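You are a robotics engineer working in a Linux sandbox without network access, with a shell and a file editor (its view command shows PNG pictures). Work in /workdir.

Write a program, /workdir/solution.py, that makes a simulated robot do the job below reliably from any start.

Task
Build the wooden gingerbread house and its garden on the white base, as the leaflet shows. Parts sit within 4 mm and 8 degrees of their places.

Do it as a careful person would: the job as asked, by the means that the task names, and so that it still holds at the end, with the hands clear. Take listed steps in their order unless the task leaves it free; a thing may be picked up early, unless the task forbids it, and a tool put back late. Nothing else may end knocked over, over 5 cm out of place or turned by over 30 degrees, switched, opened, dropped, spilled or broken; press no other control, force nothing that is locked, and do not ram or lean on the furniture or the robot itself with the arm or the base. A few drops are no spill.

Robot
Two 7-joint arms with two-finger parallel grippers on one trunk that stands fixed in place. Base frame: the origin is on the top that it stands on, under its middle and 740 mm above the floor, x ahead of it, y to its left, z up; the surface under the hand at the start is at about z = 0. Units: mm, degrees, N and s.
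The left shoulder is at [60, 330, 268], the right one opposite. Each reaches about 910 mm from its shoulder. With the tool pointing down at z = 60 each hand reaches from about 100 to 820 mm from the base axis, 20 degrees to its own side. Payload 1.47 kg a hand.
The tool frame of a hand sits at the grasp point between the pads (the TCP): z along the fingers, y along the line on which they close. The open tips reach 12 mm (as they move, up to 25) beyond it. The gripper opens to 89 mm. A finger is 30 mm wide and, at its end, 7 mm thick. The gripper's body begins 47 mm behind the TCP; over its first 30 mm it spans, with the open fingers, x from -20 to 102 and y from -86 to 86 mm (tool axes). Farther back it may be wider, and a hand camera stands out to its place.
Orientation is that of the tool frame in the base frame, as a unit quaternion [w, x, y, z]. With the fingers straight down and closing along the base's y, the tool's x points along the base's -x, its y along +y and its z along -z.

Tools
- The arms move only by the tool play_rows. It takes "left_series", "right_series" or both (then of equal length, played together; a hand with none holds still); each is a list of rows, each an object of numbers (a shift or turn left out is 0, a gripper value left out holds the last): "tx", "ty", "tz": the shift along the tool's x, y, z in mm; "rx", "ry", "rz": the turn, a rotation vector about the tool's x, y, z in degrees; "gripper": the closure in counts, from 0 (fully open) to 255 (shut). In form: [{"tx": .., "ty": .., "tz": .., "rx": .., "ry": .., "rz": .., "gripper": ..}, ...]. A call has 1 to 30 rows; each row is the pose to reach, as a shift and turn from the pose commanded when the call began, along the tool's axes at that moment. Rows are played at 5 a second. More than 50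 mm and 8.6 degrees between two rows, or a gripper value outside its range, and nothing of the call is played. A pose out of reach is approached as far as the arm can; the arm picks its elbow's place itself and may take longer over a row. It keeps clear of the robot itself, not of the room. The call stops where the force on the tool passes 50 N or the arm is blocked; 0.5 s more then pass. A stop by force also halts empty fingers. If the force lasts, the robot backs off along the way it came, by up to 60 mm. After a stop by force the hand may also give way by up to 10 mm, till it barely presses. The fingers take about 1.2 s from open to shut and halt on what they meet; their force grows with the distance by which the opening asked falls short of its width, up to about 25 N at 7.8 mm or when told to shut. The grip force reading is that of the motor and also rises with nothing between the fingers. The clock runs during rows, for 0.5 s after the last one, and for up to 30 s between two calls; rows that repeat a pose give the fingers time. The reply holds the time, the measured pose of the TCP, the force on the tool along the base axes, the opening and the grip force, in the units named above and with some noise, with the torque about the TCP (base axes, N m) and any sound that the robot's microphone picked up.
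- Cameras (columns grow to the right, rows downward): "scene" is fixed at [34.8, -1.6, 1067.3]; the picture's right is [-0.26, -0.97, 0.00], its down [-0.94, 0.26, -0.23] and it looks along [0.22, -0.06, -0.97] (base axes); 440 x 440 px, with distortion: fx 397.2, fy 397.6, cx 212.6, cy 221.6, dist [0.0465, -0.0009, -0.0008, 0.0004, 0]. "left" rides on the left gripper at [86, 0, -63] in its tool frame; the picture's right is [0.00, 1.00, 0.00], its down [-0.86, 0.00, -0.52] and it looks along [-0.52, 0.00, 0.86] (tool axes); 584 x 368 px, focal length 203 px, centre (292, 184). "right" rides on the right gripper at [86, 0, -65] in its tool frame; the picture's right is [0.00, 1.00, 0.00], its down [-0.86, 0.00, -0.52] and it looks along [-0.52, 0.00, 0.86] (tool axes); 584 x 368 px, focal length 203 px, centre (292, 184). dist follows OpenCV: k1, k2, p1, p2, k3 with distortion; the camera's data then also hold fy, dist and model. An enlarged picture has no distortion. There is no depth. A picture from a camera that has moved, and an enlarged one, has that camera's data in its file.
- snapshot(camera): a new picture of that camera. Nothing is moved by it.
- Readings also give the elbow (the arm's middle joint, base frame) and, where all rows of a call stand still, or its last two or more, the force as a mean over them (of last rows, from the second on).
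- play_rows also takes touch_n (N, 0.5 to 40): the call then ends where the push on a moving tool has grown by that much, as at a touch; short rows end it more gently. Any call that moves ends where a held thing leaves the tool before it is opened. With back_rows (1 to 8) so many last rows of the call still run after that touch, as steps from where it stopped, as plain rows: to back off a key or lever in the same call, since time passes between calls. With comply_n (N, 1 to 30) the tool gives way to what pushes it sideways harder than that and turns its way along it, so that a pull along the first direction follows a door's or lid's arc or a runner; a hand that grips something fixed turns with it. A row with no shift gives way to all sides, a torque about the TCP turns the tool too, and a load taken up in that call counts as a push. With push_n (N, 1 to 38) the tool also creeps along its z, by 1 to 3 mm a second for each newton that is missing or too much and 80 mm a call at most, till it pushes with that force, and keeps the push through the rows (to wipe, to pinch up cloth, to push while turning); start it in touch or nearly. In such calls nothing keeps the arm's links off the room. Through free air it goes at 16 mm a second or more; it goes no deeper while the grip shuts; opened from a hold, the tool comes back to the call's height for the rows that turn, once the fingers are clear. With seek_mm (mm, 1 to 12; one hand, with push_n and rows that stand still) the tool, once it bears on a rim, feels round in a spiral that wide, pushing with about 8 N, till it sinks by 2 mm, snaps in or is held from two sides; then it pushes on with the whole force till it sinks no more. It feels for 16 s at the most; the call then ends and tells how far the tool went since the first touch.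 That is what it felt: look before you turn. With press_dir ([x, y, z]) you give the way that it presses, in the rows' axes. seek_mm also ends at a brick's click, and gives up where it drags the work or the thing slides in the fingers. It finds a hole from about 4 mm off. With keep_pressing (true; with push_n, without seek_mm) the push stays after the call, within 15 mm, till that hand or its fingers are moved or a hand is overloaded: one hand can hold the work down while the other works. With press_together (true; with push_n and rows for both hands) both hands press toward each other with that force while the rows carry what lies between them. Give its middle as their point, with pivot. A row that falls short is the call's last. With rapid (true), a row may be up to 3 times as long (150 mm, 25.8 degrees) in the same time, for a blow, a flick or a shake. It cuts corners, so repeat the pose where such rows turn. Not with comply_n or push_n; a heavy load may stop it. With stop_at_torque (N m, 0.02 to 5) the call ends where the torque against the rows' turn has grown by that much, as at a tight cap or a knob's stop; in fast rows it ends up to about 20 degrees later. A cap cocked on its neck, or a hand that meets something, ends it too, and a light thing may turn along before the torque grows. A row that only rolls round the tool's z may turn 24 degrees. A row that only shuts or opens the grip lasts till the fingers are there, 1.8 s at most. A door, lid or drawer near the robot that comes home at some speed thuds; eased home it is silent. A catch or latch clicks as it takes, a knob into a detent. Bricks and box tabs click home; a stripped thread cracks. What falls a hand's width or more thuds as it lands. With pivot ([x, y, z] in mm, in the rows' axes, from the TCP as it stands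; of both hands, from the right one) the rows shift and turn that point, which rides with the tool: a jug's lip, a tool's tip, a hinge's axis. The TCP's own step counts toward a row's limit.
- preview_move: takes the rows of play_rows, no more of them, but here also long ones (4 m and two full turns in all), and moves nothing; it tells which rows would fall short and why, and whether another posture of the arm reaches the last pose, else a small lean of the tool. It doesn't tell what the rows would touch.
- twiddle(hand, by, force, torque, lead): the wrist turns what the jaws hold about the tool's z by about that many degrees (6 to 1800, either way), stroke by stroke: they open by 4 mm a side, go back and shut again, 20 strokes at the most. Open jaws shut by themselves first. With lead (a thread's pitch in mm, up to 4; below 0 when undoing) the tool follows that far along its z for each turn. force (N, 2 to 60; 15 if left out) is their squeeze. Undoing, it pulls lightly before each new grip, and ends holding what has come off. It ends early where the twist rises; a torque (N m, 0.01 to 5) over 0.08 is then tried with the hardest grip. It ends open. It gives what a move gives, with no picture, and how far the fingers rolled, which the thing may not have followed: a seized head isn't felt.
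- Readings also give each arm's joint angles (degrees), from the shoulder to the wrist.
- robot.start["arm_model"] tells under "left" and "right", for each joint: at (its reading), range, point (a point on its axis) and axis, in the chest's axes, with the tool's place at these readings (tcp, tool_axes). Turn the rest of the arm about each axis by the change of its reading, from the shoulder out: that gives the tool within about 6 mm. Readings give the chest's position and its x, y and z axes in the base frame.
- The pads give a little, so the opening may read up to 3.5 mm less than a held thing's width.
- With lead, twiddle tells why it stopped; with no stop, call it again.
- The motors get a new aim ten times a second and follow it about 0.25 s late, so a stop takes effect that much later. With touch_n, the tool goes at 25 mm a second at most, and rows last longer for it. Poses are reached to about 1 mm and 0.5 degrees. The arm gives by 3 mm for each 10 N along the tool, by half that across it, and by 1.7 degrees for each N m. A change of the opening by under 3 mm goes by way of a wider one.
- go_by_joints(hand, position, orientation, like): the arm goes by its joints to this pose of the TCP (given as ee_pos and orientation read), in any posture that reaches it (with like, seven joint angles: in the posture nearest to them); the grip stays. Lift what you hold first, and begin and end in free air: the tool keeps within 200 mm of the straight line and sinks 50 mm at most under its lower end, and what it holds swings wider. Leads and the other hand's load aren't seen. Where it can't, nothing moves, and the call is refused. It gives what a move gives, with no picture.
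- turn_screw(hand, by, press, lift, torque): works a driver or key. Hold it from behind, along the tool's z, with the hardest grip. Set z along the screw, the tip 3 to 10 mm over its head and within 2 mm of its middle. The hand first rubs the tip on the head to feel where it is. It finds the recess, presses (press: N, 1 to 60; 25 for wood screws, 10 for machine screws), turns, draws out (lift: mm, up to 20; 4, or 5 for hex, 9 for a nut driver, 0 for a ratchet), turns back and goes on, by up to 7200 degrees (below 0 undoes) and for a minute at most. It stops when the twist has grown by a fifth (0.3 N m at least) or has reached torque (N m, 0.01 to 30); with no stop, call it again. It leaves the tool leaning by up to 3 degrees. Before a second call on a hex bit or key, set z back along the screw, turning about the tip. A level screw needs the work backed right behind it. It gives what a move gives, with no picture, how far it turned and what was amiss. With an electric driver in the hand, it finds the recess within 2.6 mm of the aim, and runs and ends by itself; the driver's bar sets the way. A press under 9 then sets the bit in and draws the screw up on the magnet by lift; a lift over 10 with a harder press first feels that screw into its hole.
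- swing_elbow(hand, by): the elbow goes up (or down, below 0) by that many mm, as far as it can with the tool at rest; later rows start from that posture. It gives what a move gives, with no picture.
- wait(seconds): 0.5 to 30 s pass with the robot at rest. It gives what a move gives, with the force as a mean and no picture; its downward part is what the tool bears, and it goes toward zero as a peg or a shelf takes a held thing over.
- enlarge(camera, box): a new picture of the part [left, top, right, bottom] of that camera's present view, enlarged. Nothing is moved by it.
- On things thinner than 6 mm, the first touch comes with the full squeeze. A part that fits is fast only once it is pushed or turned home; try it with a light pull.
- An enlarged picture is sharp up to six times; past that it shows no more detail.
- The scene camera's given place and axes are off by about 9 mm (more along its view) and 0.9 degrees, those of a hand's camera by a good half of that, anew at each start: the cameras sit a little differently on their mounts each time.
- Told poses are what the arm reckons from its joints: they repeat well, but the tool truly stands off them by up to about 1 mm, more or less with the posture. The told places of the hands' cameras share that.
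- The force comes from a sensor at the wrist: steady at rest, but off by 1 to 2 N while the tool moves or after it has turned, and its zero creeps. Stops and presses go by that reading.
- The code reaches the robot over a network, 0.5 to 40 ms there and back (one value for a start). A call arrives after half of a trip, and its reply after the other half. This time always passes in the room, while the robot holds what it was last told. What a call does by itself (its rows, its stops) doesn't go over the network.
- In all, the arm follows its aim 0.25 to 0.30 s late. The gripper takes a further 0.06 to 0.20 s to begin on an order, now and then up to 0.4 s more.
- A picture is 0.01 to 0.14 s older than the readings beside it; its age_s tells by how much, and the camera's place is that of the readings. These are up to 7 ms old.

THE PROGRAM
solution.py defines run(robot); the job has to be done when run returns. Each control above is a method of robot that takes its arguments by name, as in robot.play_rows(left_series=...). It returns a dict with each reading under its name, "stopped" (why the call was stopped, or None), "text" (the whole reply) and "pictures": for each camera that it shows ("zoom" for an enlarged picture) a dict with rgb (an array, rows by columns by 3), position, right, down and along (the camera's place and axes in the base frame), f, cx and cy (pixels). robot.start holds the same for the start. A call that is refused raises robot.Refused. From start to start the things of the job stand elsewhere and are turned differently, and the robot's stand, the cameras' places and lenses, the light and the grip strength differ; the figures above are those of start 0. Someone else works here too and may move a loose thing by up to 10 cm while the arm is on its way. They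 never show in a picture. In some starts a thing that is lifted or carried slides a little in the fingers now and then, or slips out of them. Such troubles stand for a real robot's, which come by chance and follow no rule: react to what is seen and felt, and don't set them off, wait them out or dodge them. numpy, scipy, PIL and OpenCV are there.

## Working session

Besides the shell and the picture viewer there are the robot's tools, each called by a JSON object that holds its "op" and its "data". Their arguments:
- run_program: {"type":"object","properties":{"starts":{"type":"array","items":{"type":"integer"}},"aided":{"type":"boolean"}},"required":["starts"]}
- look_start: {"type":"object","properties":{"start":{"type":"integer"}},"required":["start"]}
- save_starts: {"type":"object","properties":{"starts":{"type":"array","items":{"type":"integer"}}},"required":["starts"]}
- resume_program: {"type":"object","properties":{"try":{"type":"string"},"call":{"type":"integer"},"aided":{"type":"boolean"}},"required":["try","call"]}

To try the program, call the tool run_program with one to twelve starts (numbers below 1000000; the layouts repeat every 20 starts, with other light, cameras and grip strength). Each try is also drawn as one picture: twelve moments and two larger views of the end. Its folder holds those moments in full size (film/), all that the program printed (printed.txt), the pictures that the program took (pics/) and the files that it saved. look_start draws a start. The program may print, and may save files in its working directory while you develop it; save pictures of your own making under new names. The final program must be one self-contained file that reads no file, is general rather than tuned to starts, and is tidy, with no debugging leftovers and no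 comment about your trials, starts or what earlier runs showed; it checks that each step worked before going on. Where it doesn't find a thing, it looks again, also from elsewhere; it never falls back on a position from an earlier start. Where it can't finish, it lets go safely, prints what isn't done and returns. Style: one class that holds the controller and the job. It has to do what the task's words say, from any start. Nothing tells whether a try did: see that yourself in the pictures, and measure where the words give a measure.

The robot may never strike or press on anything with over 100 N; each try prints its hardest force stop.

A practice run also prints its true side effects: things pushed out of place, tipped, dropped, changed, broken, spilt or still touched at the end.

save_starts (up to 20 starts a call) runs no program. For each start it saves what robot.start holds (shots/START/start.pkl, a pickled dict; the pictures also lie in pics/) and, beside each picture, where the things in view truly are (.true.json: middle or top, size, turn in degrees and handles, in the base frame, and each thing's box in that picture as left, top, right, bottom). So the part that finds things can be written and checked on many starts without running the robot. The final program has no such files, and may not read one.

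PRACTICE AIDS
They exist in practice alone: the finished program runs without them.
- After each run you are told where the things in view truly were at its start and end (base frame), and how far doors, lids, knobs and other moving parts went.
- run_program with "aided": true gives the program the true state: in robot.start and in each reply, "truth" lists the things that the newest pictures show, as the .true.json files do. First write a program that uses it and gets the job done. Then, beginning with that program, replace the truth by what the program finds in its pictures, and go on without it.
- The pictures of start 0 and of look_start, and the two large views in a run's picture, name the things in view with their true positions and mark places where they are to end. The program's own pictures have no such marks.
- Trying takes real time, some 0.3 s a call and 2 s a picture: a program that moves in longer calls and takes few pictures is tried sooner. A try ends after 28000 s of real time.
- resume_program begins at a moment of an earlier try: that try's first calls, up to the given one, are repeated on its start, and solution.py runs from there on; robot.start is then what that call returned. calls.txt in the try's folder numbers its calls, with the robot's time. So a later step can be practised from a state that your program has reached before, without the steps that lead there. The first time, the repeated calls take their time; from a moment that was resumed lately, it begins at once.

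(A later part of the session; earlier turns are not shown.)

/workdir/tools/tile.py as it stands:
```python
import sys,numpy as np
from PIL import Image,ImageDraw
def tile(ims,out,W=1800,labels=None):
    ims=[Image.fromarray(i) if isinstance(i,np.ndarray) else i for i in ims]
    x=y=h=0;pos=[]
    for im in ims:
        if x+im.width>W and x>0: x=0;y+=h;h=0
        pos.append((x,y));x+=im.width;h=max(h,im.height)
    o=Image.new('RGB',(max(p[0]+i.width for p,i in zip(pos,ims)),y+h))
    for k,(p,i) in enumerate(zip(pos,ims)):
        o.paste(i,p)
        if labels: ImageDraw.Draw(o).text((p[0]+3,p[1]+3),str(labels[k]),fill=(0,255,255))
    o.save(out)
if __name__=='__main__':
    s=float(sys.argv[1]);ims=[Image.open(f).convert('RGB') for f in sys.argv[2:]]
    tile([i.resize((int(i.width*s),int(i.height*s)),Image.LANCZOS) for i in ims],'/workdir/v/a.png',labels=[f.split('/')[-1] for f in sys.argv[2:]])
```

```bash
cd /workdir && cat src/50_control* && cat tools/dev.py tools/t_refind.py tools/t_find.py
```

```text
class GingerbreadBuilder:
    """Drives the two arms and their cameras, and builds the house. A step that fails raises RuntimeError."""

    def __init__(self, robot):
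        self.robot = robot
        self.reading, self.tool, self.held = {}, {}, dict.fromkeys(HANDS)
        self.note(robot.start)
        self.aim, self.trail, self.barred = dict(self.tool), {hand: [] for hand in HANDS}, {hand: [] for hand in HANDS}
        self.at_rest = True
        self.limits = np.array(robot.start["arm_model"]["right"]["range"])
        self.mount = {hand: inverse(self.tool[hand]) @ camera_pose(robot.start["pictures"][hand]) for hand in HANDS}
        self.balance = {hand: np.array([.93, 1, 1.08], np.float32) for hand in HANDS}
        self.things, self.base, self.surveyed, self.base_lost = [], None, False, False
        self.front_limit, self.left_limit, self.right_limit = 700.0, 495.0, -450.0
        self.random = np.random.default_rng(0)

    # ------------------------------------------------------------ readings

    def note(self, reply):
        """Takes the readings of a reply, and notices when a part has slipped out. Returns why the call stopped, or None."""
        self.reading.update(reply)
        for hand in HANDS:
            self.tool[hand] = shift(*reply[hand + "_ee_pos"])
            self.tool[hand][:3, :3] = Rotation.from_quat(np.roll(reply[hand + "_orientation"], -1)).as_matrix()
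        for hand, part in self.held.items():
            if part:
                part.pose = self.tool[hand] @ part.in_hand
            if part and self.opening(hand) < 2:
                self.held[hand], self.aim[hand] = None, self.tool[hand]
                self.lose(part)
                raise RuntimeError(f"the {part.kind} slipped out of the fingers")
        if "left the tool" in (reply["stopped"] or ""):
            self.note(self.robot.wait(seconds=1.5))  # empty fingers shut in this time
        return reply["stopped"]

    @staticmethod
    def lose(part):
        part.last_place, part.pose = middle_of(part), None

    def posture(self, hand):
        return np.array(self.reading[hand + "_joint angles"], float)

    def opening(self, hand):
        return float(np.clip(self.reading[hand + "_width"], 0, 89))

    def rest(self):
        if not self.at_rest:
            self.note(self.robot.wait(seconds=.5))
            self.at_rest = True

    def picture(self, hand, points=None, box=None):
        """A view from a hand's camera, enlarged to show these points or this box of pixels."""
        self.rest()
        whole = self.robot.start["pictures"][hand]
        size = np.array(whole["rgb"].shape[1::-1])
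        if points is not None:
            expected = SimpleNamespace(pose=self.tool[hand] @ self.mount[hand], focal=whole["f"], centre=size / 2)
            places = np.clip(project(expected, points)[0], 0, size)
            half = size / 2 * np.clip((np.ptp(places, axis=0) / size).max() + .04, 1 / 6, 1)
            middle = np.clip((places.min(0) + places.max(0)) / 2, half, size - half)
            box = np.r_[middle - half, middle + half].round(2).tolist()
        if box is None:
            return self.view_of(hand, self.robot.snapshot(camera=hand)["pictures"][hand])
        return self.view_of(hand, self.robot.enlarge(camera=hand, box=box)["pictures"]["zoom"])

    def view_of(self, hand, picture):
        boxes = [(self.tool[each], middle, half + .8) for each in HANDS
                 for middle, half in list(zip(*gripper_boxes(self.opening(each))))[:-2 if each == hand else None]]
        balls = [np.c_[arm_at(each, self.posture(each))[1][0], RADII][~ON_TOOL] for each in HANDS]
        return SimpleNamespace(
            hand=hand, whole=picture["f"] < 1.01 * self.robot.start["pictures"][hand]["f"], tool=self.tool[hand],
            pose=self.tool[hand] @ self.mount[hand], focal=picture["f"], balance=self.balance[hand],
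            centre=np.array([picture["cx"], picture["cy"]]) - .5, size=np.array(picture["rgb"].shape[1::-1]),
            image=cv2.GaussianBlur(np.asarray(picture["rgb"], np.float32), (0, 0), .7), balls=np.vstack(balls + [MAST]),
            robot=joined(*[moved(dict(triangles=CUBE["triangles"] * half + middle, facing=CUBE["facing"]), pose)
                           for pose, middle, half in boxes], MAST_FOOT))

    # ------------------------------------------------------------ straight moves

    def play(self, hand, poses, **options):
        """Moves the tool through these poses. Returns why it was stopped, or None."""
        begin, self.at_rest = inverse(self.aim[hand]), False
        rows = [dict(zip(("tx", "ty", "tz", "rx", "ry", "rz"), steps(begin @ pose).tolist())) for pose in poses[:30]]
        stopped = self.note(self.robot.play_rows(**{hand + "_series": rows}, **options))
        self.aim[hand] = poses[len(rows) - 1]
        if stopped or length((self.aim[hand] - self.tool[hand])[:3, 3]) > 10:
            self.aim[hand] = self.tool[hand]
            stopped = stopped or "the arm fell short"
        return stopped if stopped or len(poses) <= 30 else self.play(hand, poses[30:], **options)

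    def move(self, hand, *goals, pace=20.0, **options):
        """Moves in straight lines through some poses, by at most `pace` mm a row."""
        poses = [self.aim[hand]]
        for goal in goals:
            way = steps(inverse(poses[-1]) @ goal)
            count = int(max(length(way[:3]) / pace, length(way[3:]) / 8)) + 1
            poses += [poses[-1] @ nudge(way * (k + 1) / count) for k in range(count)]
        return self.play(hand, poses[1:], **options)

    def grip(self, hand, opening):
        """Sets the fingers to an opening in mm; 0 shuts them with full force."""
        counts = round(float(np.interp(opening, (0, 8, 30, 66.9, 88.7), (255, 231, 170, 64, 0))))
        self.note(self.robot.play_rows(**{hand + "_series": [{"gripper": counts}] * 2}))

    # ------------------------------------------------------------ postures and long moves

    def known(self, *without):
        """The things whose place is known."""
        return [thing for thing in self.things if thing.pose is not None and not any(thing is each for each in without)]

    def obstacles(self, *without):
        """A tree of points on the foot of the robot's mast and on the known things."""
        clouds = [carry(thing.pose, CLOUDS[thing.kind]) for thing in self.known(*without)]
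        return cKDTree(np.vstack([MAST_FOOT["edge"], MAST_FOOT["skin"], *clouds]))

    def room_gap(self, hand, balls):
        """For rows of an arm's balls, the least gap to the walls ahead and on the left, the household things on the right
        (a slope covers them), the robot's trunk and the arm itself."""
        return np.min([self.front_limit - (balls[..., 0] + RADII).max(1), self.left_limit - (balls[..., 1] + RADII).max(1),
                       ((balls - (0, self.right_limit, 0)) @ unit((0, .8, 1)) - RADII)[:, 8:].min(1),
                       gap_between(balls * MIRROR[hand], RADII, TRUNK[:, :3], TRUNK[:, 3]),
                       gap_between(balls[:, -12:], RADII[-12:], balls[:, :7], RADII[:7]) + 10], 0)

    def rate_postures(self, hand, pose, tree):
        """The postures that reach a pose safely, and how awkward each is."""
        postures = postures_for(hand, pose)
        slack = np.minimum(postures - self.limits[:, 0], self.limits[:, 1] - postures).min(1, initial=99)
        chosen = (slack > 2) & (abs(postures[:, [0, 2, 4]]) < [150, 105, 125]).all(1) & (postures[:, 3] > 36)
        if not chosen.any():
            return postures[chosen], slack[chosen]
        postures, balls = postures[chosen], arm_at(hand, postures[chosen])[1]
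        wrist = tree.query(balls[:, -12:-6], distance_upper_bound=100)[0] - RADII[-12:-6]
        gap = np.minimum(self.room_gap(hand, balls), wrist.min(1))
        strain = np.c_[12 - slack[chosen], 45 - gap, -90 - postures[:, 0], -55 - postures[:, 1], 75 - postures[:, 3],
                       postures[:, 3] - 150, np.minimum(22 - postures[:, 5], 30), 45 - gap_between(balls * MIRROR[hand], RADII, SWEEP, 125)]
        cost = abs(postures) @ [0, 0, .3, 0, .2, 0, .05] + np.maximum(strain, 0) @ [3, 2, 1, 1, 1.5, 1.5, 2, 3]
        return postures[gap > 12], cost[gap > 12]

    def choose_posture(self, hand, poses, tree):
        """The cost and the posture at the first of some poses, from which straight moves reach the others."""
        postures, cost = self.rate_postures(hand, poses[0], tree)
        for pose in poses[1:]:
            later, later_cost = self.rate_postures(hand, pose, tree) if len(postures) else (postures, cost)
            change = length((postures[:, None] - later) * [.6, 1, .6, 1, 1, 1, 1])
            cost = cost + np.where(change < 60, later_cost + 2 * np.maximum(change - 25, 0), np.inf).min(1, initial=np.inf)
        change = abs(postures - self.posture(hand))
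        cost = cost + .08 * change.max(1, initial=0) + .04 * change.sum(1)
        cost = cost + 80 * sum(length(postures - each) < 45 for each in self.barred[hand])
        return (cost.min(), postures[cost.argmin()]) if np.isfinite(cost).any() else (np.inf, None)

    def way_is_free(self, hand, start, end, tree):
        """Whether the way by the joints keeps clear of everything. Near its ends it need be no clearer than they are."""
        poses, balls = arm_at(hand, np.linspace(start, end, int(abs(end - start).max() / 2.5) + 8))
        track, part = poses[:, :3, 3], self.held[hand]
        swerve = length(track - np.linspace(track[0], track[-1], len(track))).max()
        if swerve > 160 or track[:, 2].min() < track[[0, -1], 2].min() - 35:
            return False
        cloud = np.vstack([gripper_cloud(self.opening(hand)), *([carry(part.in_hand, CLOUDS[part.kind])] if part else [])])
        points, links = thinned(cloud, 13) @ poses[:, :3, :3].transpose(0, 2, 1) + track[:, None], balls[:, 8:-6]
        gaps = [(np.minimum(points[..., 2].min(1), (links[..., 2] - RADII[8:-6]).min(1)), 85), (self.room_gap(hand, balls), 18),
                (gap_between(balls, RADII, arm_at(OTHER[hand], self.posture(OTHER[hand]))[1], RADII), 25),
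                ((tree.query(links, distance_upper_bound=90)[0] - RADII[8:-6]).min(1), 30)]
        if any(gap.min() < min(wanted, gap[0] - 3, max(gap[-1] - 3, 0)) for gap, wanted in gaps):
            return False
        wanted = np.min([tree.query(each, distance_upper_bound=35)[0].min() - 3 + .15 * length((points - each)[..., :2])
                         for each in points[[0, -1]]], 0, initial=32)
        return all((tree.query(each, distance_upper_bound=32)[0] >= gap).all() for each, gap in zip(points, wanted))

    def stops_between(self, hand, start, end, tree):
        """Postures that may serve on the way: some at random, the latest ones, and some that keep the tool level or raise it."""
        middle = np.array([(start[0] + start[2] + end[0] + end[2]) / 2, -8, 0, 105, 0, 83, (start[6] + end[6]) / 2])
        stops = list(np.clip(middle + self.random.normal(size=(24, 7)) * (30, 15, 15, 15, 20, 30, 50), *(.95 * self.limits.T)))
        stops += self.trail[hand][-6:]
        postures = np.linspace(start, end, 5)
        poses = arm_at(hand, postures)[0]
        for posture, pose, height in zip(postures, poses, np.linspace(*poses[[0, -1], 2, 3], 5)):
            for rise in (0, 50, 110, 180):
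                options, cost = self.rate_postures(hand, shift(z=height + rise - pose[2, 3]) @ pose, tree)
                stops += [options[np.argmin(cost + length(options - posture))]] if len(options) else []
        return [stop for stop in stops if self.is_clear(hand, stop, tree)]

    def is_clear(self, hand, posture, tree):
        """Whether the arm, and what it holds, has room round it in this posture."""
        ([pose], balls), part = arm_at(hand, posture), self.held[hand]
        if part and tree.query(carry(pose @ part.in_hand, CLOUDS[part.kind]))[0].min() < 35:
            return False
        return min(self.room_gap(hand, balls)[0], (tree.query(balls[0, 8:])[0] - RADII[8:]).min()) > 18

    def find_way(self, hand, end, refused=()):
        """The shortest free chain of postures that leads to this one, or None. A load is carried low."""
        start, tree = self.posture(hand), self.obstacles(self.held[hand])
        stops = np.array([start, end, *self.stops_between(hand, start, end, tree)])
        ways, reached = [(0, [0])], set()
        while ways:
            cost, way = heapq.heappop(ways)
            leg = stops[way[-2:]]
            if way[-1] in reached or way[1:] and (any(abs(leg - each).max() < 12 for each in refused)
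                                                  or not self.way_is_free(hand, *leg, tree)):
                continue
            if way[-1] == 1:
                return list(stops[way[1:]])
            reached.add(way[-1])
            heights = arm_at(hand, (stops + leg[-1]) / 2)[0][:, 2, 3] if self.held[hand] else 0
            for index, effort in enumerate(25 + length(stops - leg[-1]) * (1 + (heights / 300) ** 2)):
                heapq.heappush(ways, (cost + effort, way + [index]))
        return None

    def follow(self, hand, way):
        """Goes through a chain of postures. Returns the leg that the robot refused, if any, in a list."""
        for posture in way:
            pose, self.at_rest = arm_at(hand, posture)[0][0], False
            try:
                stopped = self.note(self.robot.go_by_joints(
                    hand=hand, position=pose[:3, 3].tolist(), like=posture.tolist(),
                    orientation=np.roll(Rotation.from_matrix(pose[:3, :3]).as_quat(), 1).tolist()))
            except self.robot.Refused:
                LOG("NOTE refused", hand, self.posture(hand), posture, self.posture(OTHER[hand]))  #dev
                return [np.array([self.posture(hand), posture])]
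            self.aim[hand] = self.tool[hand] if stopped else pose
            if stopped:
                raise RuntimeError(stopped)
            self.trail[hand].append(posture)
        return []

    def make_room(self, hand, postures, wanted):
        """Swings the other arm aside if it is idle and too near these postures of this one."""
        other, balls, tree = OTHER[hand], arm_at(hand, postures)[1], self.obstacles()

        def gap_to(posture):
            return min(gap_between(balls, RADII, arm_at(other, posture)[1], RADII).min(), wanted + 40)

        present = gap_to(self.posture(other))
        if present > wanted or self.held[other]:
            return
        spots = [np.array([swing, shoulder, 0, elbow, 0, nod, self.posture(other)[6]])
                 for shoulder, elbow, nod in ((-15, 118, 77), (-35, 118, 25), (-55, 125, 40)) for swing in range(10, -61, -10)]
        for spot in sorted(spots, key=lambda each: -gap_to(each)):
            way = gap_to(spot) > present + 5 and self.is_clear(other, spot, tree) and self.find_way(other, spot)
            if way and not self.follow(other, way):
                return

    def travel(self, hand, posture):
        refused = []
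        for wanted in (40, 90, 160, 160):
            self.make_room(hand, np.linspace(self.posture(hand), posture, 9)[1:], wanted)
            way = self.find_way(hand, posture, refused)
            leg = self.follow(hand, way) if way else []
            if way and not leg:
                return
            refused += leg
            if not way and wanted > 40 and self.tool[hand][2, 3] < 230:
                self.move(hand, shift(z=60) @ self.aim[hand], pace=5, touch_n=6)
        self.barred[hand].append(posture)
        raise RuntimeError(f"there is no free way for the {hand} arm")

    def posture_for(self, hand, poses, part):
        posture = self.choose_posture(hand, poses, self.obstacles(part))[1]
        if posture is None:
            raise RuntimeError(f"the {hand} arm doesn't reach there")
        return posture

    def go(self, hand, *poses):
        """Goes by the joints to the first pose, in a posture from which straight moves reach the others."""
        self.travel(hand, self.posture_for(hand, poses, self.held[hand]))

import sys,glob,pickle,json,time
sys.path.insert(0,'/workdir/tools')
for f in sorted(glob.glob('/workdir/src/[0-8]*.py')): exec(compile(open(f).read(),f,'exec')) if not f.split('/')[-1].startswith(('5','6','7','8')) else None
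_c=''.join(open(f).read() for f in sorted(glob.glob('/workdir/src/[5-8]*.py')))
open('/tmp/_cls.py','w').write(_c); exec(compile(_c,'/tmp/_cls.py','exec'))
from tile import tile
from PIL import Image
np.set_printoptions(suppress=True,precision=2,linewidth=170)
def load(f): return pickle.load(open(f,'rb'))
KIND={'snow base':'base','toy door':'door','cookie figure':'figure','icing ridge':'ridge','wall board':'rack','roof board':'tray','gingerbread house leaflet':'leaflet'}
def kind_of(t): return KIND.get(t['name'],t['name'])
def true_pose(t):
    return shift(*t['centre'])@turn('z',t['yaw'])@shift(*-MIDDLES[kind_of(t)])
def mkview(d):
    v=SimpleNamespace(**d); v.raw=d['image']; v.whole=d['focal']<210; v.image=cv2.GaussianBlur(np.asarray(d['image'],np.float32),(0,0),.7); return v
def survey(s):
    views,truth=load(f'/workdir/data/s{s}.pkl'); return [mkview(d) for d in views],[t for t in truth if kind_of(t) in SHAPES]
def overlay(v,placed,others=(),k=2,crop=True,pad=25,size=None,cols=((0,255,255),(255,0,255),(0,255,0))):
    es=[edges_in(v,p,list(others),np.eye(4)) for p in placed]
    allp=np.vstack([e.places for e in es]+[np.zeros((0,2))])
    if crop and len(allp):
        lo=np.maximum(allp.min(0)-pad,0).astype(int); hi=np.minimum(allp.max(0)+pad,v.size).astype(int)
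    else: lo=np.array([0,0]); hi=v.size
    if size: k=size/max(hi-lo)
    raw=v.raw if hasattr(v,'raw') else np.clip(v.image,0,255).astype(np.uint8)
    im=cv2.resize(np.ascontiguousarray(raw[lo[1]:hi[1],lo[0]:hi[0]]),None,fx=k,fy=k,interpolation=cv2.INTER_CUBIC)
    for i,e in enumerate(es):
        for p in e.places:
            q=((p-lo+.5)*k-.5)
            cv2.circle(im,tuple((q*16).round().astype(int).tolist()),10,cols[i%len(cols)],-1,cv2.LINE_AA,4)
    return im
def balance_from(v,pose):
    sh=moved(SHAPES['base'],pose); pts=sh['skin'][(sh['paint']==WHITE)&(sh['outward'][:,2]>.9)]
    c=pixels_at(v.image,project(v,pts[in_sight(v,pts,[])])[0]); return np.median(c[:,1:2]/c,0)
def balanced(s):
    views,truth=survey(s); P=true_pose([t for t in truth if kind_of(t)=='base'][0])
    b={v.hand:balance_from(v,P) for v in views if v.tag[-3:]=='110' and v.focal<250}
    for v in views: v.balance=b[v.hand]
    return views,truth
def blank():
    b=GingerbreadBuilder.__new__(GingerbreadBuilder); b.things=[]; b.held=dict.fromkeys(HANDS); return b
def rough_cal(views,truth):
    from scipy.optimize import least_squares
    for h in HANDS:
        obs=[]
        for v in views:
            if v.hand!=h: continue
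            for t in truth:
                k=kind_of(t)
                if k in('base','roof panel','side wall') and t['tilt']==0:
                    P=true_pose(t); r=fit_shape(SHAPES[k],P,[v],[],[6,6,4,.5,.5,1],P)
                    if r.score>.5 and r.points>200:
                        pts=some(SHAPES[k]['edge'],20); obs.append((v,carry(P,pts),project(v,carry(r.pose,pts))[0]))
        f=lambda x: np.concatenate([(project(SimpleNamespace(pose=v.told@nudge(x),focal=v.focal,centre=v.centre),a)[0]-b).ravel() for v,a,b in obs]+[x/[2,2,2,.2,.2,.2]])
        x=least_squares(f,np.zeros(6),loss='soft_l1').x
        for v in views:
            if v.hand==h: v.pose=v.told@nudge(x)
def LOG(*a): pass
SHOW=KEEP=SAVE=STATE=LOG
def kept(run,vs): return [mkview(load(f'/workdir/runs/{run}/{d}') if isinstance(d,str) else d) for d in vs]
def record(run,n):
    vs,k=load(f'/workdir/runs/{run}/f{n:03d}.pkl'); k=SimpleNamespace(**k); k.views=kept(run,vs)
    k.shape=SHAPES[k.name] if k.shape is None else k.shape
    k.others=[moved(SHAPES[q],P) for q,P in k.things if not ((q==k.name or k.name=='site' and q=='base') and length((P-k.pose)[:3,3])<15)]
    return k
def world(s,upto=0):
    b=GingerbreadBuilder(SimpleNamespace(start=load(f'/workdir/shots/{s}/start.pkl')))
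    truth=[t for t in load(f'/workdir/data/truth{s}.pkl') if kind_of(t) in SHAPES]; found=load(f'/workdir/data/found{s}.pkl')
    for t in truth:
        k=kind_of(t); P=true_pose(t)
        if t['tilt']>1 or k=='leaflet': P=min([f for f in found if f.kind==k],key=lambda f:length(carry(f.pose,MIDDLES[k])-t['centre'])).pose
        th=b.add(k,flat(P) if k in FURNITURE else P)
        if k=='base': b.base=th
    if not any(t.kind=='rack' for t in b.things): b.add('rack',flat([f for f in found if f.kind=='rack'][0].pose))
    b.left_limit=max(495,[t for t in b.things if t.kind=='rack'][0].pose[1,3]+250)
    b.right_limit=[t for t in b.things if t.kind=='rack'][0].pose[1,3]-850
    for k,G in STEPS[:upto]:
        t=[t for t in b.things if t.kind==k and t.goal is None][0]; t.pose=b.base.pose@G; t.goal=G
    return b
def resumed(run,n):
    b=GingerbreadBuilder(SimpleNamespace(start=load(f'/workdir/runs/{run}/start.pkl'))); vars(b).update(load(f'/workdir/runs/{run}/state{n}.pkl')); return b
def puppet(b,verbose=False):
    """moves without a robot"""
    def at(hand,q): b.reading[hand+'_joint angles']=q; b.tool[hand]=b.aim[hand]=arm_at(hand,q)[0][0]; b.held[hand] and setattr(b.held[hand],'pose',b.tool[hand]@b.held[hand].in_hand)
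    def follow(hand,way):
        for q in way:
            if verbose:
                P,B=arm_at(hand,np.linspace(b.posture(hand),q,30)); o=OTHER[hand]
                print('  ',hand,q.round(),P[-1,:3,3].round(),'arm gap %.0f room %.0f'%(gap_between(B,RADII,arm_at(o,b.posture(o))[1],RADII).min(),b.room_gap(hand,B).min()),'zmin %.0f zmax %.0f'%(P[:,2,3].min(),P[:,2,3].max()))
            at(hand,q); b.trail[hand].append(q); b.legs=getattr(b,'legs',0)+1
        return []
    def move(hand,*P,**k):
        if verbose: print('   move',hand,P[-1][:3,3].round())
        b.escapes=getattr(b,'escapes',0)+1; q=postures_for(hand,P[-1],1); at(hand,q[length(q-b.posture(hand)).argmin()])
    b.follow=follow; b.at=at; b.move=move; return b
def rehearse(b,part,st,stat=None):
    """runs a plan with the puppet"""
    def slide(hand,P):
        q=postures_for(hand,P,1); b.at(hand,q[length(q-b.posture(hand)).argmin()])
    for i,s in enumerate(st[:-1]):
        if i: b.go(OTHER[s.hand],*s.giver_poses)
        b.go(s.hand,*s.poses); slide(s.hand,s.poses[1]); b.held=dict.fromkeys(HANDS); b.held[s.hand]=part; part.in_hand=inverse(s.hold.pose)
        slide(OTHER[s.hand],s.giver_poses[1]) if i else slide(s.hand,s.poses[2])
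    s=st[-1]; b.go(s.hand,*s.poses); slide(s.hand,s.poses[1]); b.held[s.hand]=None; slide(s.hand,s.poses[2])
def tell(p): return ''.join(s.hand[0].upper() for s in p.stations[:-1])+'%.0f/%.0f:%.0f'%(*[np.degrees(np.arccos(min(-s.poses[1][2,2],1))) for s in (p.stations[0],p.stations[-1])],p.cost)
def layout(s): return [t for t in load(f'/workdir/data/truth{s%20}.pkl') if kind_of(t) in SHAPES]
def surveys():
    return [f.split('/')[-2] for f in sorted(glob.glob('/workdir/runs/*/survey.pkl'))]
def survey_views(name):
    """right 10, left 10"""
    if name.isdigit():
        views,truth=survey(int(name)); bal={v.hand:white_balance(v.image) for v in views if v.tag[-3:]=='110' and v.whole}
        for v in views: v.balance=bal[v.hand]
        f=f'/workdir/data/cal{name}.pkl'; views=[v for v in views if v.tag!='base']
        if not glob.glob(f): rough_cal(views,truth); pickle.dump([v.pose for v in views],open(f,'wb'))
        for v,P in zip(views,load(f)): v.pose=P
        return int(name),sorted(views,key=lambda v:v.hand=='left')
    return int(name.split('start')[1]),kept(name,load(f'/workdir/runs/{name}/survey.pkl')[0])
def drop(s,n):
    run=f'028_start{s}'; vs,k=load(f'/workdir/runs/{run}/drop{n}.pkl'); k=SimpleNamespace(**k); k.views=kept(run,vs)
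    k.b=blank(); k.b.things=[t for t in k.things if not hasattr(t,'fake')]; k.name=f'{s}.{n}'; return k
DROPS=[(int(f.split('start')[1].split('/')[0]),int(f[-5])) for f in sorted(glob.glob('/workdir/runs/028_start*/drop?.pkl'))]
def stuck(run):
    d,i=load(f'/workdir/data/stuck_{run}.pkl'); b=GingerbreadBuilder(SimpleNamespace(start=load(f'/workdir/runs/{run}/start.pkl'))); r=b.robot; vars(b).update(d); b.robot=r
    return puppet(b),b.things[i],b.base.pose@b.steps_left()[0][1]
def fall(n):
    s,i,j,P=load(f'/workdir/data/fall{n}.pkl'); b=puppet(world(s,i)); part=b.things[j]; part.pose=P; part.last_place=middle_of(part)
    b.front_limit=705 if s in(7,13,15,16,17) else 755
    return b,part,b.base.pose@STEPS[i][1]
exec(open('/workdir/tools/dev.py').read())
# repeats the close searches of a run
for run in sys.argv[1:]:
    L=open(f'/workdir/runs/{run}/log.txt').read().split('\n'); out=[]
    for i,l in enumerate(L):
        if 'NOTE find' in l:
            k=record(run,int(L[i-1].split()[2][1:])); b=blank(); b.things=[SimpleNamespace(kind=q,pose=P) for q,P in k.things]; m=carry(k.pose,MIDDLES[k.name])
            f=b.fit_anyhow(k.name,k.views,m,(25,25,40),[k.pose]); old=float(l.split('[')[0].split()[-2])
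            if abs(f.score-old)>.03: out.append('%s %.2f>%.2f(%.2f,%.0f,%.0f)'%(k.name[:4],old,f.score,f.shown,*misfit(k.name,f.pose,k.pose)))
    print(run,*out,flush=True)
exec(open('/workdir/tools/dev.py').read())
for name in sys.argv[1:]:
    s,V=survey_views(name); w=world(s%20); b=world(s%20); b.things=[t for t in b.things if t.kind in('base','rack','leaflet')+PLATES]; t0=time.time()
    R=[v for v in V if v.hand=='right']; L=[v for v in V if v.hand=='left']; loose=R+L[:len(L)//2]
    b.find_tray(R); out=['tray(%.0f %.0f %.0f)'%tuple(steps(b.things[-1].pose)[[0,1,5]]) if b.things[-1].kind=='tray' else 'NO TRAY']
    if name.isdigit() and b.things[-1].kind=='tray':
        f=f'/workdir/data/found{s}.pkl'; F=[t for t in load(f) if t.kind!='tray']+[b.things[-1]]; pickle.dump(F,open(f,'wb'))
    for kind in ("roof panel", "ridge", "candy post", "chimney"):
        fits=[f for f in b.discover(kind,loose) if f.score>.15]
        for fit in fits[:1+(kind in('roof panel','candy post'))]:
            old=fit.score
            if len(RESTS[kind])>1: fit=max(fit,b.fit_anyhow(kind,loose,middle_of(fit),(20,20,25)),key=score_of)
            b.add(kind,fit.pose); e=min([misfit(kind,fit.pose,t.pose) for t in w.things if t.kind==kind],key=lambda m:m[0],default=np.zeros(2))
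            if (e>(7,14)).any(): out.append('%s %.2f>%.2f(%.0f,%.0f)'%(kind[:4],old,fit.score,*e))
    print(s%20,name[-3:],*out,'%.0fs'%(time.time()-t0),flush=True)
```

```bash
cd /workdir && cat src/30_vision*
```

```text
# ---------------------------------------------------------------- vision

TABLE = (0, 740)  # how far ahead things are looked for
LOOKOUTS = np.array([(x, y, 0) for x in (430, 200, 660) for y in (-250, 0, 250, -470, 470)])
SWELL = .15
SURE = .55  # the least score of a fit in close views that is believed


def camera_pose(picture):
    pose = shift(*picture["position"])
    pose[:3, :3] = Rotation.from_matrix(np.array([picture["right"], picture["down"], picture["along"]]).T).as_matrix()
    return pose


def project(view, points):
    """Pixel coordinates and depths of points in a view."""
    local = carry(inverse(view.pose), points)
    return view.centre + view.focal * local[..., :2] / np.maximum(local[..., 2:], 1), local[..., 2]


def pixels_at(image, places):
    if not places.size:
        return np.zeros(places.shape[:-1] + (3,), np.float32)
    places = places.astype(np.float32)
    sampled = cv2.remap(image, places.reshape(len(places), -1, 2), None, cv2.INTER_LINEAR, borderMode=cv2.BORDER_REPLICATE)
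    return sampled.reshape(places.shape[:-1] + (3,))


def likeness(colours, paints):
    """How well (0 to 1) colours agree with paints."""
    if not colours.size:
        return np.zeros(colours.shape[:-1])
    hsv = cv2.cvtColor(np.ascontiguousarray(colours, np.float32).reshape(1, -1, 3), cv2.COLOR_RGB2HSV)
    hue, saturation, value = np.moveaxis(hsv.reshape(colours.shape), -1, 0)
    middle, tolerance, least, most = np.moveaxis(PAINTS[paints], -1, 0)
    least = least - (middle < 30) * np.clip((value - 190) / 200, 0, .22)  # glare pales the reds
    off = abs((hue - middle + 180) % 360 - 180) - tolerance
    return (np.clip(1 - off / 5, 0, 1) * np.clip(1 - np.maximum(least - saturation, saturation - most) / .12, 0, 1)
            * np.clip(value / np.where(least < 0, 45, 10) - .6, 0, 1))


def hidden_by(shapes, eye, points):
    """Which points these shapes hide from an eye."""
    triangles, facing = (np.concatenate([shape[key] for shape in shapes]) for key in ("triangles", "facing"))
    spans, rays = triangles - eye, points - eye - .8 * unit(points - eye) + 1e-3
    middle, centres = unit(unit(rays).sum(0)), spans.mean(1)
    girth = length(spans - centres[:, None]).max(1) / length(centres)
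    apart = np.arccos(np.clip(unit(centres) @ middle, -1, 1)) - np.arccos(np.clip((unit(rays) @ middle).min(initial=1), -1, 1))
    spans = spans[(np.sum(centres * facing, 1) < -1e-3) & ((girth >= 1) | (apart < np.arcsin(np.minimum(girth, 1))))]
    volume = np.linalg.det(spans)
    spans, volume = spans[abs(volume) > 1e-2], volume[abs(volume) > 1e-2]
    shares = rays.astype(np.float32) @ np.linalg.inv(spans).T.astype(np.float32)
    crossed = (shares[0] >= 0) & (shares[1] >= 0) & (shares[2] >= 0) & (shares[0] + shares[1] + shares[2] > 1)
    return crossed @ -np.sign(volume).astype(np.float32) > .5


def in_sight(view, points, shapes):
    """Which points lie in the picture and aren't hidden by the robot or by these shapes."""
    places, depth = project(view, points)
    seen = (depth > 25) & (places > 3).all(1) & (places < view.size - 4).all(1)
    if not seen.any():
        return seen
    eye = view.pose[:3, 3]
    ahead = unit(points[seen] - eye) @ (view.balls[:, :3] - eye).T
    behind_arm = ((ahead > 0) & (ahead < length(points[seen] - eye)[:, None])
                  & (length(view.balls[:, :3] - eye) ** 2 - ahead ** 2 < view.balls[:, 3] ** 2)).any(1)
    seen[seen] = ~behind_arm & ~hidden_by([view.robot, *shapes], eye, points[seen])
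    return seen


def edges_toward(shape, toward):
    """The edge points that show from these directions, and which of their two faces look that way."""
    front = np.einsum("nsk,nk->ns", shape["sides"], np.broadcast_to(toward, shape["edge"].shape)) > 0
    steep = np.sum(shape["sides"][:, 0] * unit(toward), -1) > .25
    shown = np.choose(shape["sort"], [front[:, 0] != front[:, 1], front.any(1), front.all(1), steep])
    return np.flatnonzero(shown), front


def edges_in(view, shape, others, about):
    """The visible edge points of a placed shape: pixels, outward normals, and their motion for a nudge about a pose."""
    facing, front = edges_toward(shape, view.pose[:3, 3] - shape["edge"])
    index = facing[in_sight(view, shape["edge"][facing], [shape, *others])]
    points, front, side = shape["edge"][index], front[index], np.where(front[index, 0], 0, 1)
    places, depth = project(view, points)
    tangent = project(view, points + shape["along"][index] * (.1 - .2 * side)[:, None])[0] - places
    normal = unit(tangent[:, ::-1] * [-1, 1])
    scale = view.focal / depth
    lever = np.c_[normal, -np.sum(normal * (places - view.centre), 1) / view.focal] * scale[:, None]
    lever = lever @ view.pose[:3, :3].T @ about[:3, :3]
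    piped, rim = shape["sort"][index] == ICING, ~front.all(1)
    return SimpleNamespace(
        places=places + normal * (piped * np.maximum(.85 * scale, 1.1))[:, None], normal=normal, scale=scale, piped=piped,
        motion=np.c_[lever, np.radians(np.cross(carry(inverse(about), points), lever)), scale * (rim | piped)], rim=rim,
        weight=np.minimum(length(tangent) / (.06 * scale), 1), inner=shape["side_paints"][index, side],
        outer=shape["side_paints"][index, 1 - side], shown=len(index) / len(facing))


def edge_candidates(view, edges, reach, count=6):
    """For each edge point, the offsets along its normal of the likeliest edges in the picture, and their quality."""
    offsets = np.arange(-reach - 3, reach + 4)
    line = edges.places[:, None] + edges.normal[:, None] * offsets[:, None]
    beside = edges.normal[:, None, ::-1] * [-1, 1]
    one, other = pixels_at(view.image, line + beside), pixels_at(view.image, line - beside)
    colours = (one + other) / 2 * view.balance
    change = colours[:, 2:] - colours[:, :-2]
    steepness = length(change)
    before, here, after = steepness[:, 1:-3], steepness[:, 2:-2], steepness[:, 3:-1]
    contrast = (here - .7 * length(one - other)[:, 3:-3]) / (length(colours[:, 3:-3]) + 40)
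    inside, outside = likeness(colours[:, 1:-5], edges.inner[:, None]), likeness(colours[:, 5:-1], edges.outer[:, None])
    agreement = np.where(edges.rim[:, None], (.25 + .75 * inside) * (1 - .25 * outside), .15 + .55 * inside * outside)
    agreement = np.where(edges.piped[:, None], np.clip(-change[:, 2:-2, 2] / 18, 0, 1), agreement)
    quality = agreement * contrast ** 2 / (contrast ** 2 + .04 ** 2) * ((here > before) & (here >= after) & (contrast > .012))
    exact = offsets[3:-3] + (after - before) / np.maximum(2 * (2 * here - before - after), 1e-6)
    best = np.argsort(-quality * (1 - .2 * abs(offsets[3:-3]) / reach), 1)[:, :count]
    return np.take_along_axis(np.clip(exact, -999, 999), best, 1), np.take_along_axis(quality, best, 1)


def fit_shape(shape, pose, views, others, spread, about, starts=24):
    """Fits a shape to the views' edges. The pose is known within `spread` (six numbers, in the frame `about`).

    A seventh unknown lets the whole outline swell a little, so that a thin part's distance isn't judged by its thickness.
    Returns the pose, how much of the outline shows, the share of it and of the skin that the pictures confirm, and the
    doubt that remains.
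    """
    spread, total = np.r_[spread, SWELL], np.zeros(7)
    result = SimpleNamespace(pose=pose, score=0.0, latest=0.0, outline=0.0, skin=0.0, shown=0.0, points=0,
                             doubt=np.diag(spread[:6] ** 2))
    random = np.random.default_rng(0)
    for share, tries in ((1, starts), (.35, starts // 3), (.08, 0)):
        placed, rows = moved(shape, result.pose), []
        for view in views:
            edges = edges_in(view, placed, others, about)
            result.shown = max(result.shown, edges.shown * (not tries))
            if len(edges.places) > 3:
                reach = int(np.clip(2 * share * np.percentile(length(edges.motion * spread), 90), 4, 80))
                rows.append((edges.motion, edges.scale, edges.weight, edges.rim | edges.piped,
                             *edge_candidates(view, edges, reach)))
        if not rows:
            return result
        motion, scale, weight, bold, offsets, quality = (np.concatenate(part).astype(np.float32) for part in zip(*rows))
        sharpest = np.hypot(.55, .13 * scale)
        trust = weight / (3 * sharpest) ** 2
        products = (motion[:, :, None] * motion[:, None]).reshape(-1, 49)
        leverage = trust * (products @ np.linalg.inv((trust @ products).reshape(7, 7) + np.diag(spread ** -2.0)).ravel())
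        vote = weight * np.sqrt(np.minimum(leverage / (leverage.mean() + 1e-12), 16)) + 1e-9
        guesses = np.vstack([np.zeros(7), random.normal(size=(tries, 7)) * spread * share * .8])
        for blur in (.4, .28, .2, .14, .1, .06, .03, 0, 0, 0):
            width = np.hypot(sharpest, blur * share * length(motion * spread)).astype(np.float32)
            miss = (offsets - (guesses.astype(np.float32) @ motion.T)[..., None]) / width[:, None]
            match = quality * np.exp(-.5 * np.minimum(miss ** 2, 60))
            target, match = offsets[np.arange(len(offsets)), match.argmax(2)], match.max(2)
            normal = ((match * trust) @ products).reshape(-1, 7, 7) + np.diag(spread ** -2.0)
            pull = (match * trust * target) @ motion - total / spread ** 2
            guesses = np.linalg.solve(normal, pull[..., None])[..., 0]
        best = np.argmax(np.sqrt(match) @ vote / vote.sum() - .004 * np.sum(((guesses + total) / spread) ** 2, 1))
        total[:6] += guesses[best, :6]
        result.pose = nudge(steps(about @ nudge(guesses[best, :6]) @ inverse(about) @ result.pose))
        about = about @ nudge(guesses[best, :6])
    miss = (offsets - (motion @ guesses[best])[:, None]) / np.hypot(.55, .35 * scale)[:, None]
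    confirmed = np.minimum(2 * quality * np.exp(-.5 * np.minimum(miss ** 2, 60)), 1).max(1)
    vote, newest = vote * (.25 + bold), slice(-len(rows[-1][0]), None)
    result.outline = float(np.average(confirmed, weights=vote))
    result.latest = float(np.average(confirmed[newest], weights=vote[newest]))
    result.skin = skin_agreement(moved(shape, result.pose), views, others)
    result.score = result.outline * (.4 + .6 * min(result.skin / .8, 1))
    result.points, result.doubt = len(weight), np.linalg.inv(normal[best])[:6, :6]
    return result


def score_of(fit):
    return fit.score


def as_finding(fit, kind):
    """Makes a fit a finding of a thing that wasn't known to be there. It counts for less if little of the thing shows."""
    fit.kind, fit.score = kind, fit.score * min(fit.shown / .55, 1) ** .7
    return fit


def skin_agreement(shape, views, others):
    """How well the visible skin of a placed shape has its paint's colour."""
    values = [np.ones(1) / 2]
    for view in views:
        index = np.flatnonzero(np.sum(unit(view.pose[:3, 3] - shape["skin"]) * shape["outward"], 1) > .2)
        index = index[::len(index) // 300 + 1]
        index = index[in_sight(view, shape["skin"][index], [shape, *others])]
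        colours = pixels_at(view.image, project(view, shape["skin"][index])[0]) * view.balance
        values.append(likeness(colours, shape["paint"][index]))
    return float(np.concatenate(values).mean())


def white_balance(image):
    pale = image[(image.min(2) > .72 * image.max(2)) & (image.min(2) > 90) & (image.max(2) < 250)]
    return np.median(pale[:, 1:2] / pale, 0) if len(pale) else np.ones(3, np.float32)


def some(items, count):
    return items[np.unique(np.linspace(0, len(items) - 1, count).astype(int))] if len(items) else items


def marks_of(shape, cell):
    """What tells a shape from above: points of each paint, and pairs of points astride its borders, side by side."""
    up, radius = np.array([.013, .007, 1]), length(shape["edge"][:, :2]).max()
    top = shape["outward"][:, 2] > -.1
    top[top] = ~hidden_by([shape], up * 9000, shape["skin"][top] + shape["outward"][top])
    patches = {paint: some(shape["skin"][top & (shape["paint"] == paint)], 16) for paint in np.unique(shape["paint"][top])
               if radius > 40 or np.mean(shape["paint"][top] == paint) > .4}
    index, front = edges_toward(shape, up)
    index = index[~front[index].all(1) & (abs(shape["along"][index, 2]) < .92)]
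    index = index[~hidden_by([shape], up * 9000, shape["edge"][index])]
    outward = unit(np.cross(shape["along"][index], up)) * np.where(front[index, :1], cell, -cell) * 1.2
    group = np.round(np.arctan2(outward[:, 1], outward[:, 0]) * 2 / np.pi) % 4
    groups = [some(np.flatnonzero(group == each), 8 + int(radius / 10)) for each in np.unique(group)]
    return patches, [[shape["edge"][index[each]] + way * outward[each] for way in (-1, 1)] for each in groups]


def search(view, shape, taken, yaws, least_y):
    """The likeliest places of a shape on the table, as (score, pose), apart from the hulls that are taken."""
    eye, radius = view.pose[:3, 3], length(shape["edge"][:, :2]).max()
    cell = np.clip(radius / 34, 2.4, 6)
    lens = np.c_[np.eye(3, 2) * view.focal, np.r_[view.centre + 1.5, 1]] @ view.pose[:3, :3].T
    image, free = np.pad(view.image * view.balance, [(1, 1), (1, 1), (0, 0)], "edge"), np.pad(free_of(view, taken), 1)

    def look_up(picture, rays, offsets):
        x, y, depth = rays.T[:, None] + (lens @ turned @ offsets.T).astype(np.float32)[..., None]
        return picture[np.clip(y / depth, 0, view.size[1] + 1).astype(int), np.clip(x / depth, 0, view.size[0] + 1).astype(int)]

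    def painted(rays, paint_map, points):
        return np.minimum(look_up(paint_map, rays, points).mean(0) * (2 if radius > 170 else 1), 1)

    def bordered(rays, inner, outer):
        inside = look_up(image, rays, inner)
        change = (inside - look_up(image, rays, outer)) / (inside.sum(2, keepdims=True) + 70)
        return np.sqrt(.05 + length((change / (length(change)[..., None] + .05)).mean(0)))

    patches, borders = marks_of(shape, cell)
    tests = sorted([(painted, cv2.dilate(likeness(image, paint), None) * free, points) for paint, points in patches.items()],
                   key=lambda test: test[1].mean()) + [(bordered, *pairs) for pairs in borders]
    spots = np.mgrid[TABLE[0]:TABLE[1]:cell, eye[1] - eye[2]:eye[1] + eye[2]:cell, 4:5].reshape(3, -1).T
    spots = spots[spots[:, 1] > min(least_y, eye[1])]
    all_rays, best, best_yaw = ((spots - eye) @ lens.T).astype(np.float32), np.zeros(len(spots)), np.zeros(len(spots))
    for yaw in np.arange(*yaws, np.degrees(2 * cell / radius)):
        turned = turn("z", yaw)[:3, :3]
        alive = np.flatnonzero(painted(all_rays, tests[0][1], some(tests[0][2], 3)) > .4)
        score = np.ones(len(alive))
        for test, *details in tests:
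            score = score * test(all_rays[alive], *details)
            kept = score >= max(.6 * score.max(initial=0), .01)
            alive, score = alive[kept], score[kept]
        best_yaw[alive[score > best[alive]]] = yaw
        best[alive] = np.maximum(best[alive], score)
    found = []
    while len(found) < 6 and best.max() > .02:
        first = best.argmax()
        found.append((best[first], shift(*spots[first]) @ turn("z", best_yaw[first])))
        best[length(spots - spots[first]) < max(radius / 3, 14)] = 0
    return found


def palest_boards(view, taken, cell=4):
    """The likeliest pose of the tray for each of some yaws. Its wood is a little yellower than the table's."""
    grid = np.moveaxis(np.mgrid[-520:520:cell, -340:340:cell, 10:11][..., 0], 0, -1)
    hue, saturation, _ = cv2.split(cv2.cvtColor(view.image * view.balance, cv2.COLOR_RGB2HSV))
    wooden = (abs(hue - 35) < 13) & (saturation > .3) & (free_of(view, taken) > 0)
    yellower = np.clip((hue - np.percentile(hue[wooden], 40) - 3.5) / 2, -1, 1) * wooden
    for yaw in range(-110, -69, 5):
        frame = shift(340, view.pose[1, 3] - 100) @ turn("z", yaw)
        sampled = cv2.remap(yellower, project(view, carry(frame, grid))[0].astype(np.float32), None, cv2.INTER_LINEAR)
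        within, with_margin = (cv2.blur(sampled, ((280 + margin) // cell, (260 + margin) // cell)) for margin in (0, 40))
        yield frame @ shift(*grid[40:-40, 40:-40].reshape(-1, 3)[(within - .85 * with_margin)[40:-40, 40:-40].argmax(), :2])


def free_of(view, hulls):
    """A mask of the picture that is 0 within these sets of points."""
    free = np.ones(view.size[::-1], np.float32)
    for places, depth in (project(view, hull) for hull in hulls):
        if (depth > 25).any():
            cv2.fillConvexPoly(free, cv2.convexHull((places[depth > 25] + .5).astype(np.int32)), 0)
    return free


def clues_in(view, paints, taken, size):
    """For a part of this size in pixels: maps of where each paint stands out, and the edges beside any of them.

    An edge is a complex number with twice the edge's angle, so that its two directions are alike.
    """
    image = view.image * view.balance
    alike = np.dstack([likeness(image, paint) for paint in paints])
    common = cv2.blur(alike, (int(4 * size) + 1,) * 2).reshape(alike.shape)
    slopes = (cv2.Sobel(image, -1, 0, 1) - 1j * cv2.Sobel(image, -1, 1, 0)) / (length(image)[..., None] + 40)
    edges = np.sum(slopes ** 2, 2)
    edges *= cv2.dilate(alike.max(2), None, iterations=2) / (cv2.dilate(abs(edges), None, iterations=2) + .03)
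    return (alike - .3 - .6 * common) * free_of(view, taken)[..., None], edges


def tumble(kind, views, taken, middle, reach, count=12):
    """The likeliest poses of a part that may lie anyhow within reach of a point, apart from the hulls that are taken.

    Random poses are bred to cover much of the part's paint and little else, and to run along the pictures' edges.
    """
    shape, random = moved(SHAPES[kind], shift(*-MIDDLES[kind])), np.random.default_rng(0)
    radius = length(shape["edge"]).max()
    skin, outward, paints, edge, along, sides, sort = (
        some(shape[key], count) for count, keys in ((100, "skin outward paint"), (200, "edge along sides sort")) for key in keys.split())
    paints, layers = np.unique(paints, return_inverse=True)
    clues = [clues_in(view, paints, taken, radius * view.focal / project(view, middle)[1]) for view in views]

    def rate(poses, view, gain, edges):
        lens = np.float32(np.c_[np.eye(3, 2) * view.focal, np.r_[view.centre + 1.5, 1]] @ inverse(view.pose)[:3] @ poses)
        eyes = np.einsum("nij,ni->nj", poses[:, :3, :3], view.pose[:3, 3] - poses[:, :3, 3])

        def pixels(points):
            x, y, depth = lens.transpose(1, 0, 2) @ np.float32(np.c_[points, np.ones(len(points))].T)
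            return (x + 1j * y) * (1 / depth)

        def at(picture, places):
            return picture[np.clip(places.imag, 0, view.size[1] + 1).astype(int), np.clip(places.real, 0, view.size[0] + 1).astype(int)]

        def facing(points, normals):
            return np.float32(eyes) @ np.float32(normals.T) - np.sum(points * normals, 1, np.float32)

        places, front = pixels(edge), facing(edge, sides[:, 0]) > 0
        tangents = pixels(edge + along) - places + 1e-6
        shown = np.where(sort == ICING, front, (front != (facing(edge, sides[:, 1]) > 0)) & (sort != CONCAVE))
        support = (at(edges, places) * tangents.conj() ** 2).real / abs(tangents) - .25 * abs(tangents)
        covered = at(gain, pixels(skin))[:, np.arange(len(skin)), layers] * np.maximum(facing(skin, outward), 0)
        return covered.mean(1) / length(eyes) + 1.5 * np.mean(support * shown, 1) * lens[:, 2, 3] / view.focal

    poses = np.tile(np.eye(4), (12000, 1, 1))
    poses[:, :3, :3] = Rotation.from_quat(random.normal(size=(len(poses), 4))).as_matrix()
    poses[:, :3, 3] = middle + random.uniform(-1, 1, (len(poses), 3)) * reach
    for rounds, stride, kept in ((1, .3, 3000), (12, .2, 1000), (30, .12, 400), (60, .06, 150), (60, .03, 150)):
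        maps, scores = [], np.full(len(poses), -np.inf)
        for view, (gain, edges) in zip(views, clues):
            blur = max(.3 * stride * radius * view.focal / project(view, middle)[1], 1)
            edges = (cv2.GaussianBlur(edges.real, (0, 0), blur) + 1j * cv2.GaussianBlur(edges.imag, (0, 0), blur)) * 1.3 * blur
            maps.append((view, np.pad(gain, [(1, 1), (1, 1), (0, 0)]), np.pad(np.complex64(edges / np.maximum(abs(edges), 1)), 1)))
        for _ in range(rounds):
            change, trial = random.normal(size=(len(poses), 6)) * stride * random.random((len(poses), 6)), poses.copy()
            trial[:, :3, :3] = poses[:, :3, :3] @ Rotation.from_rotvec(2 * change[:, 3:]).as_matrix()
            trial[:, :3, 3] = np.clip(poses[:, :3, 3] + radius * change[:, :3], middle - reach, middle + reach)
            trial[:, 2, 3] = np.maximum(trial[:, 2, 3], -4 - (trial[:, 2, :3] @ edge.T).min(1))
            rating = sum(rate(trial, *each) for each in maps)
            poses[rating > scores], scores = trial[rating > scores], np.maximum(rating, scores)
        poses = poses[np.argsort(-scores)[:kept]]
    found = []
    for pose in poses @ shift(*-MIDDLES[kind]):
        if len(found) < count and all((misfit(kind, pose, each) > (radius / 6, 12)).any() for each in found):
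            found.append(pose)
    return found
```

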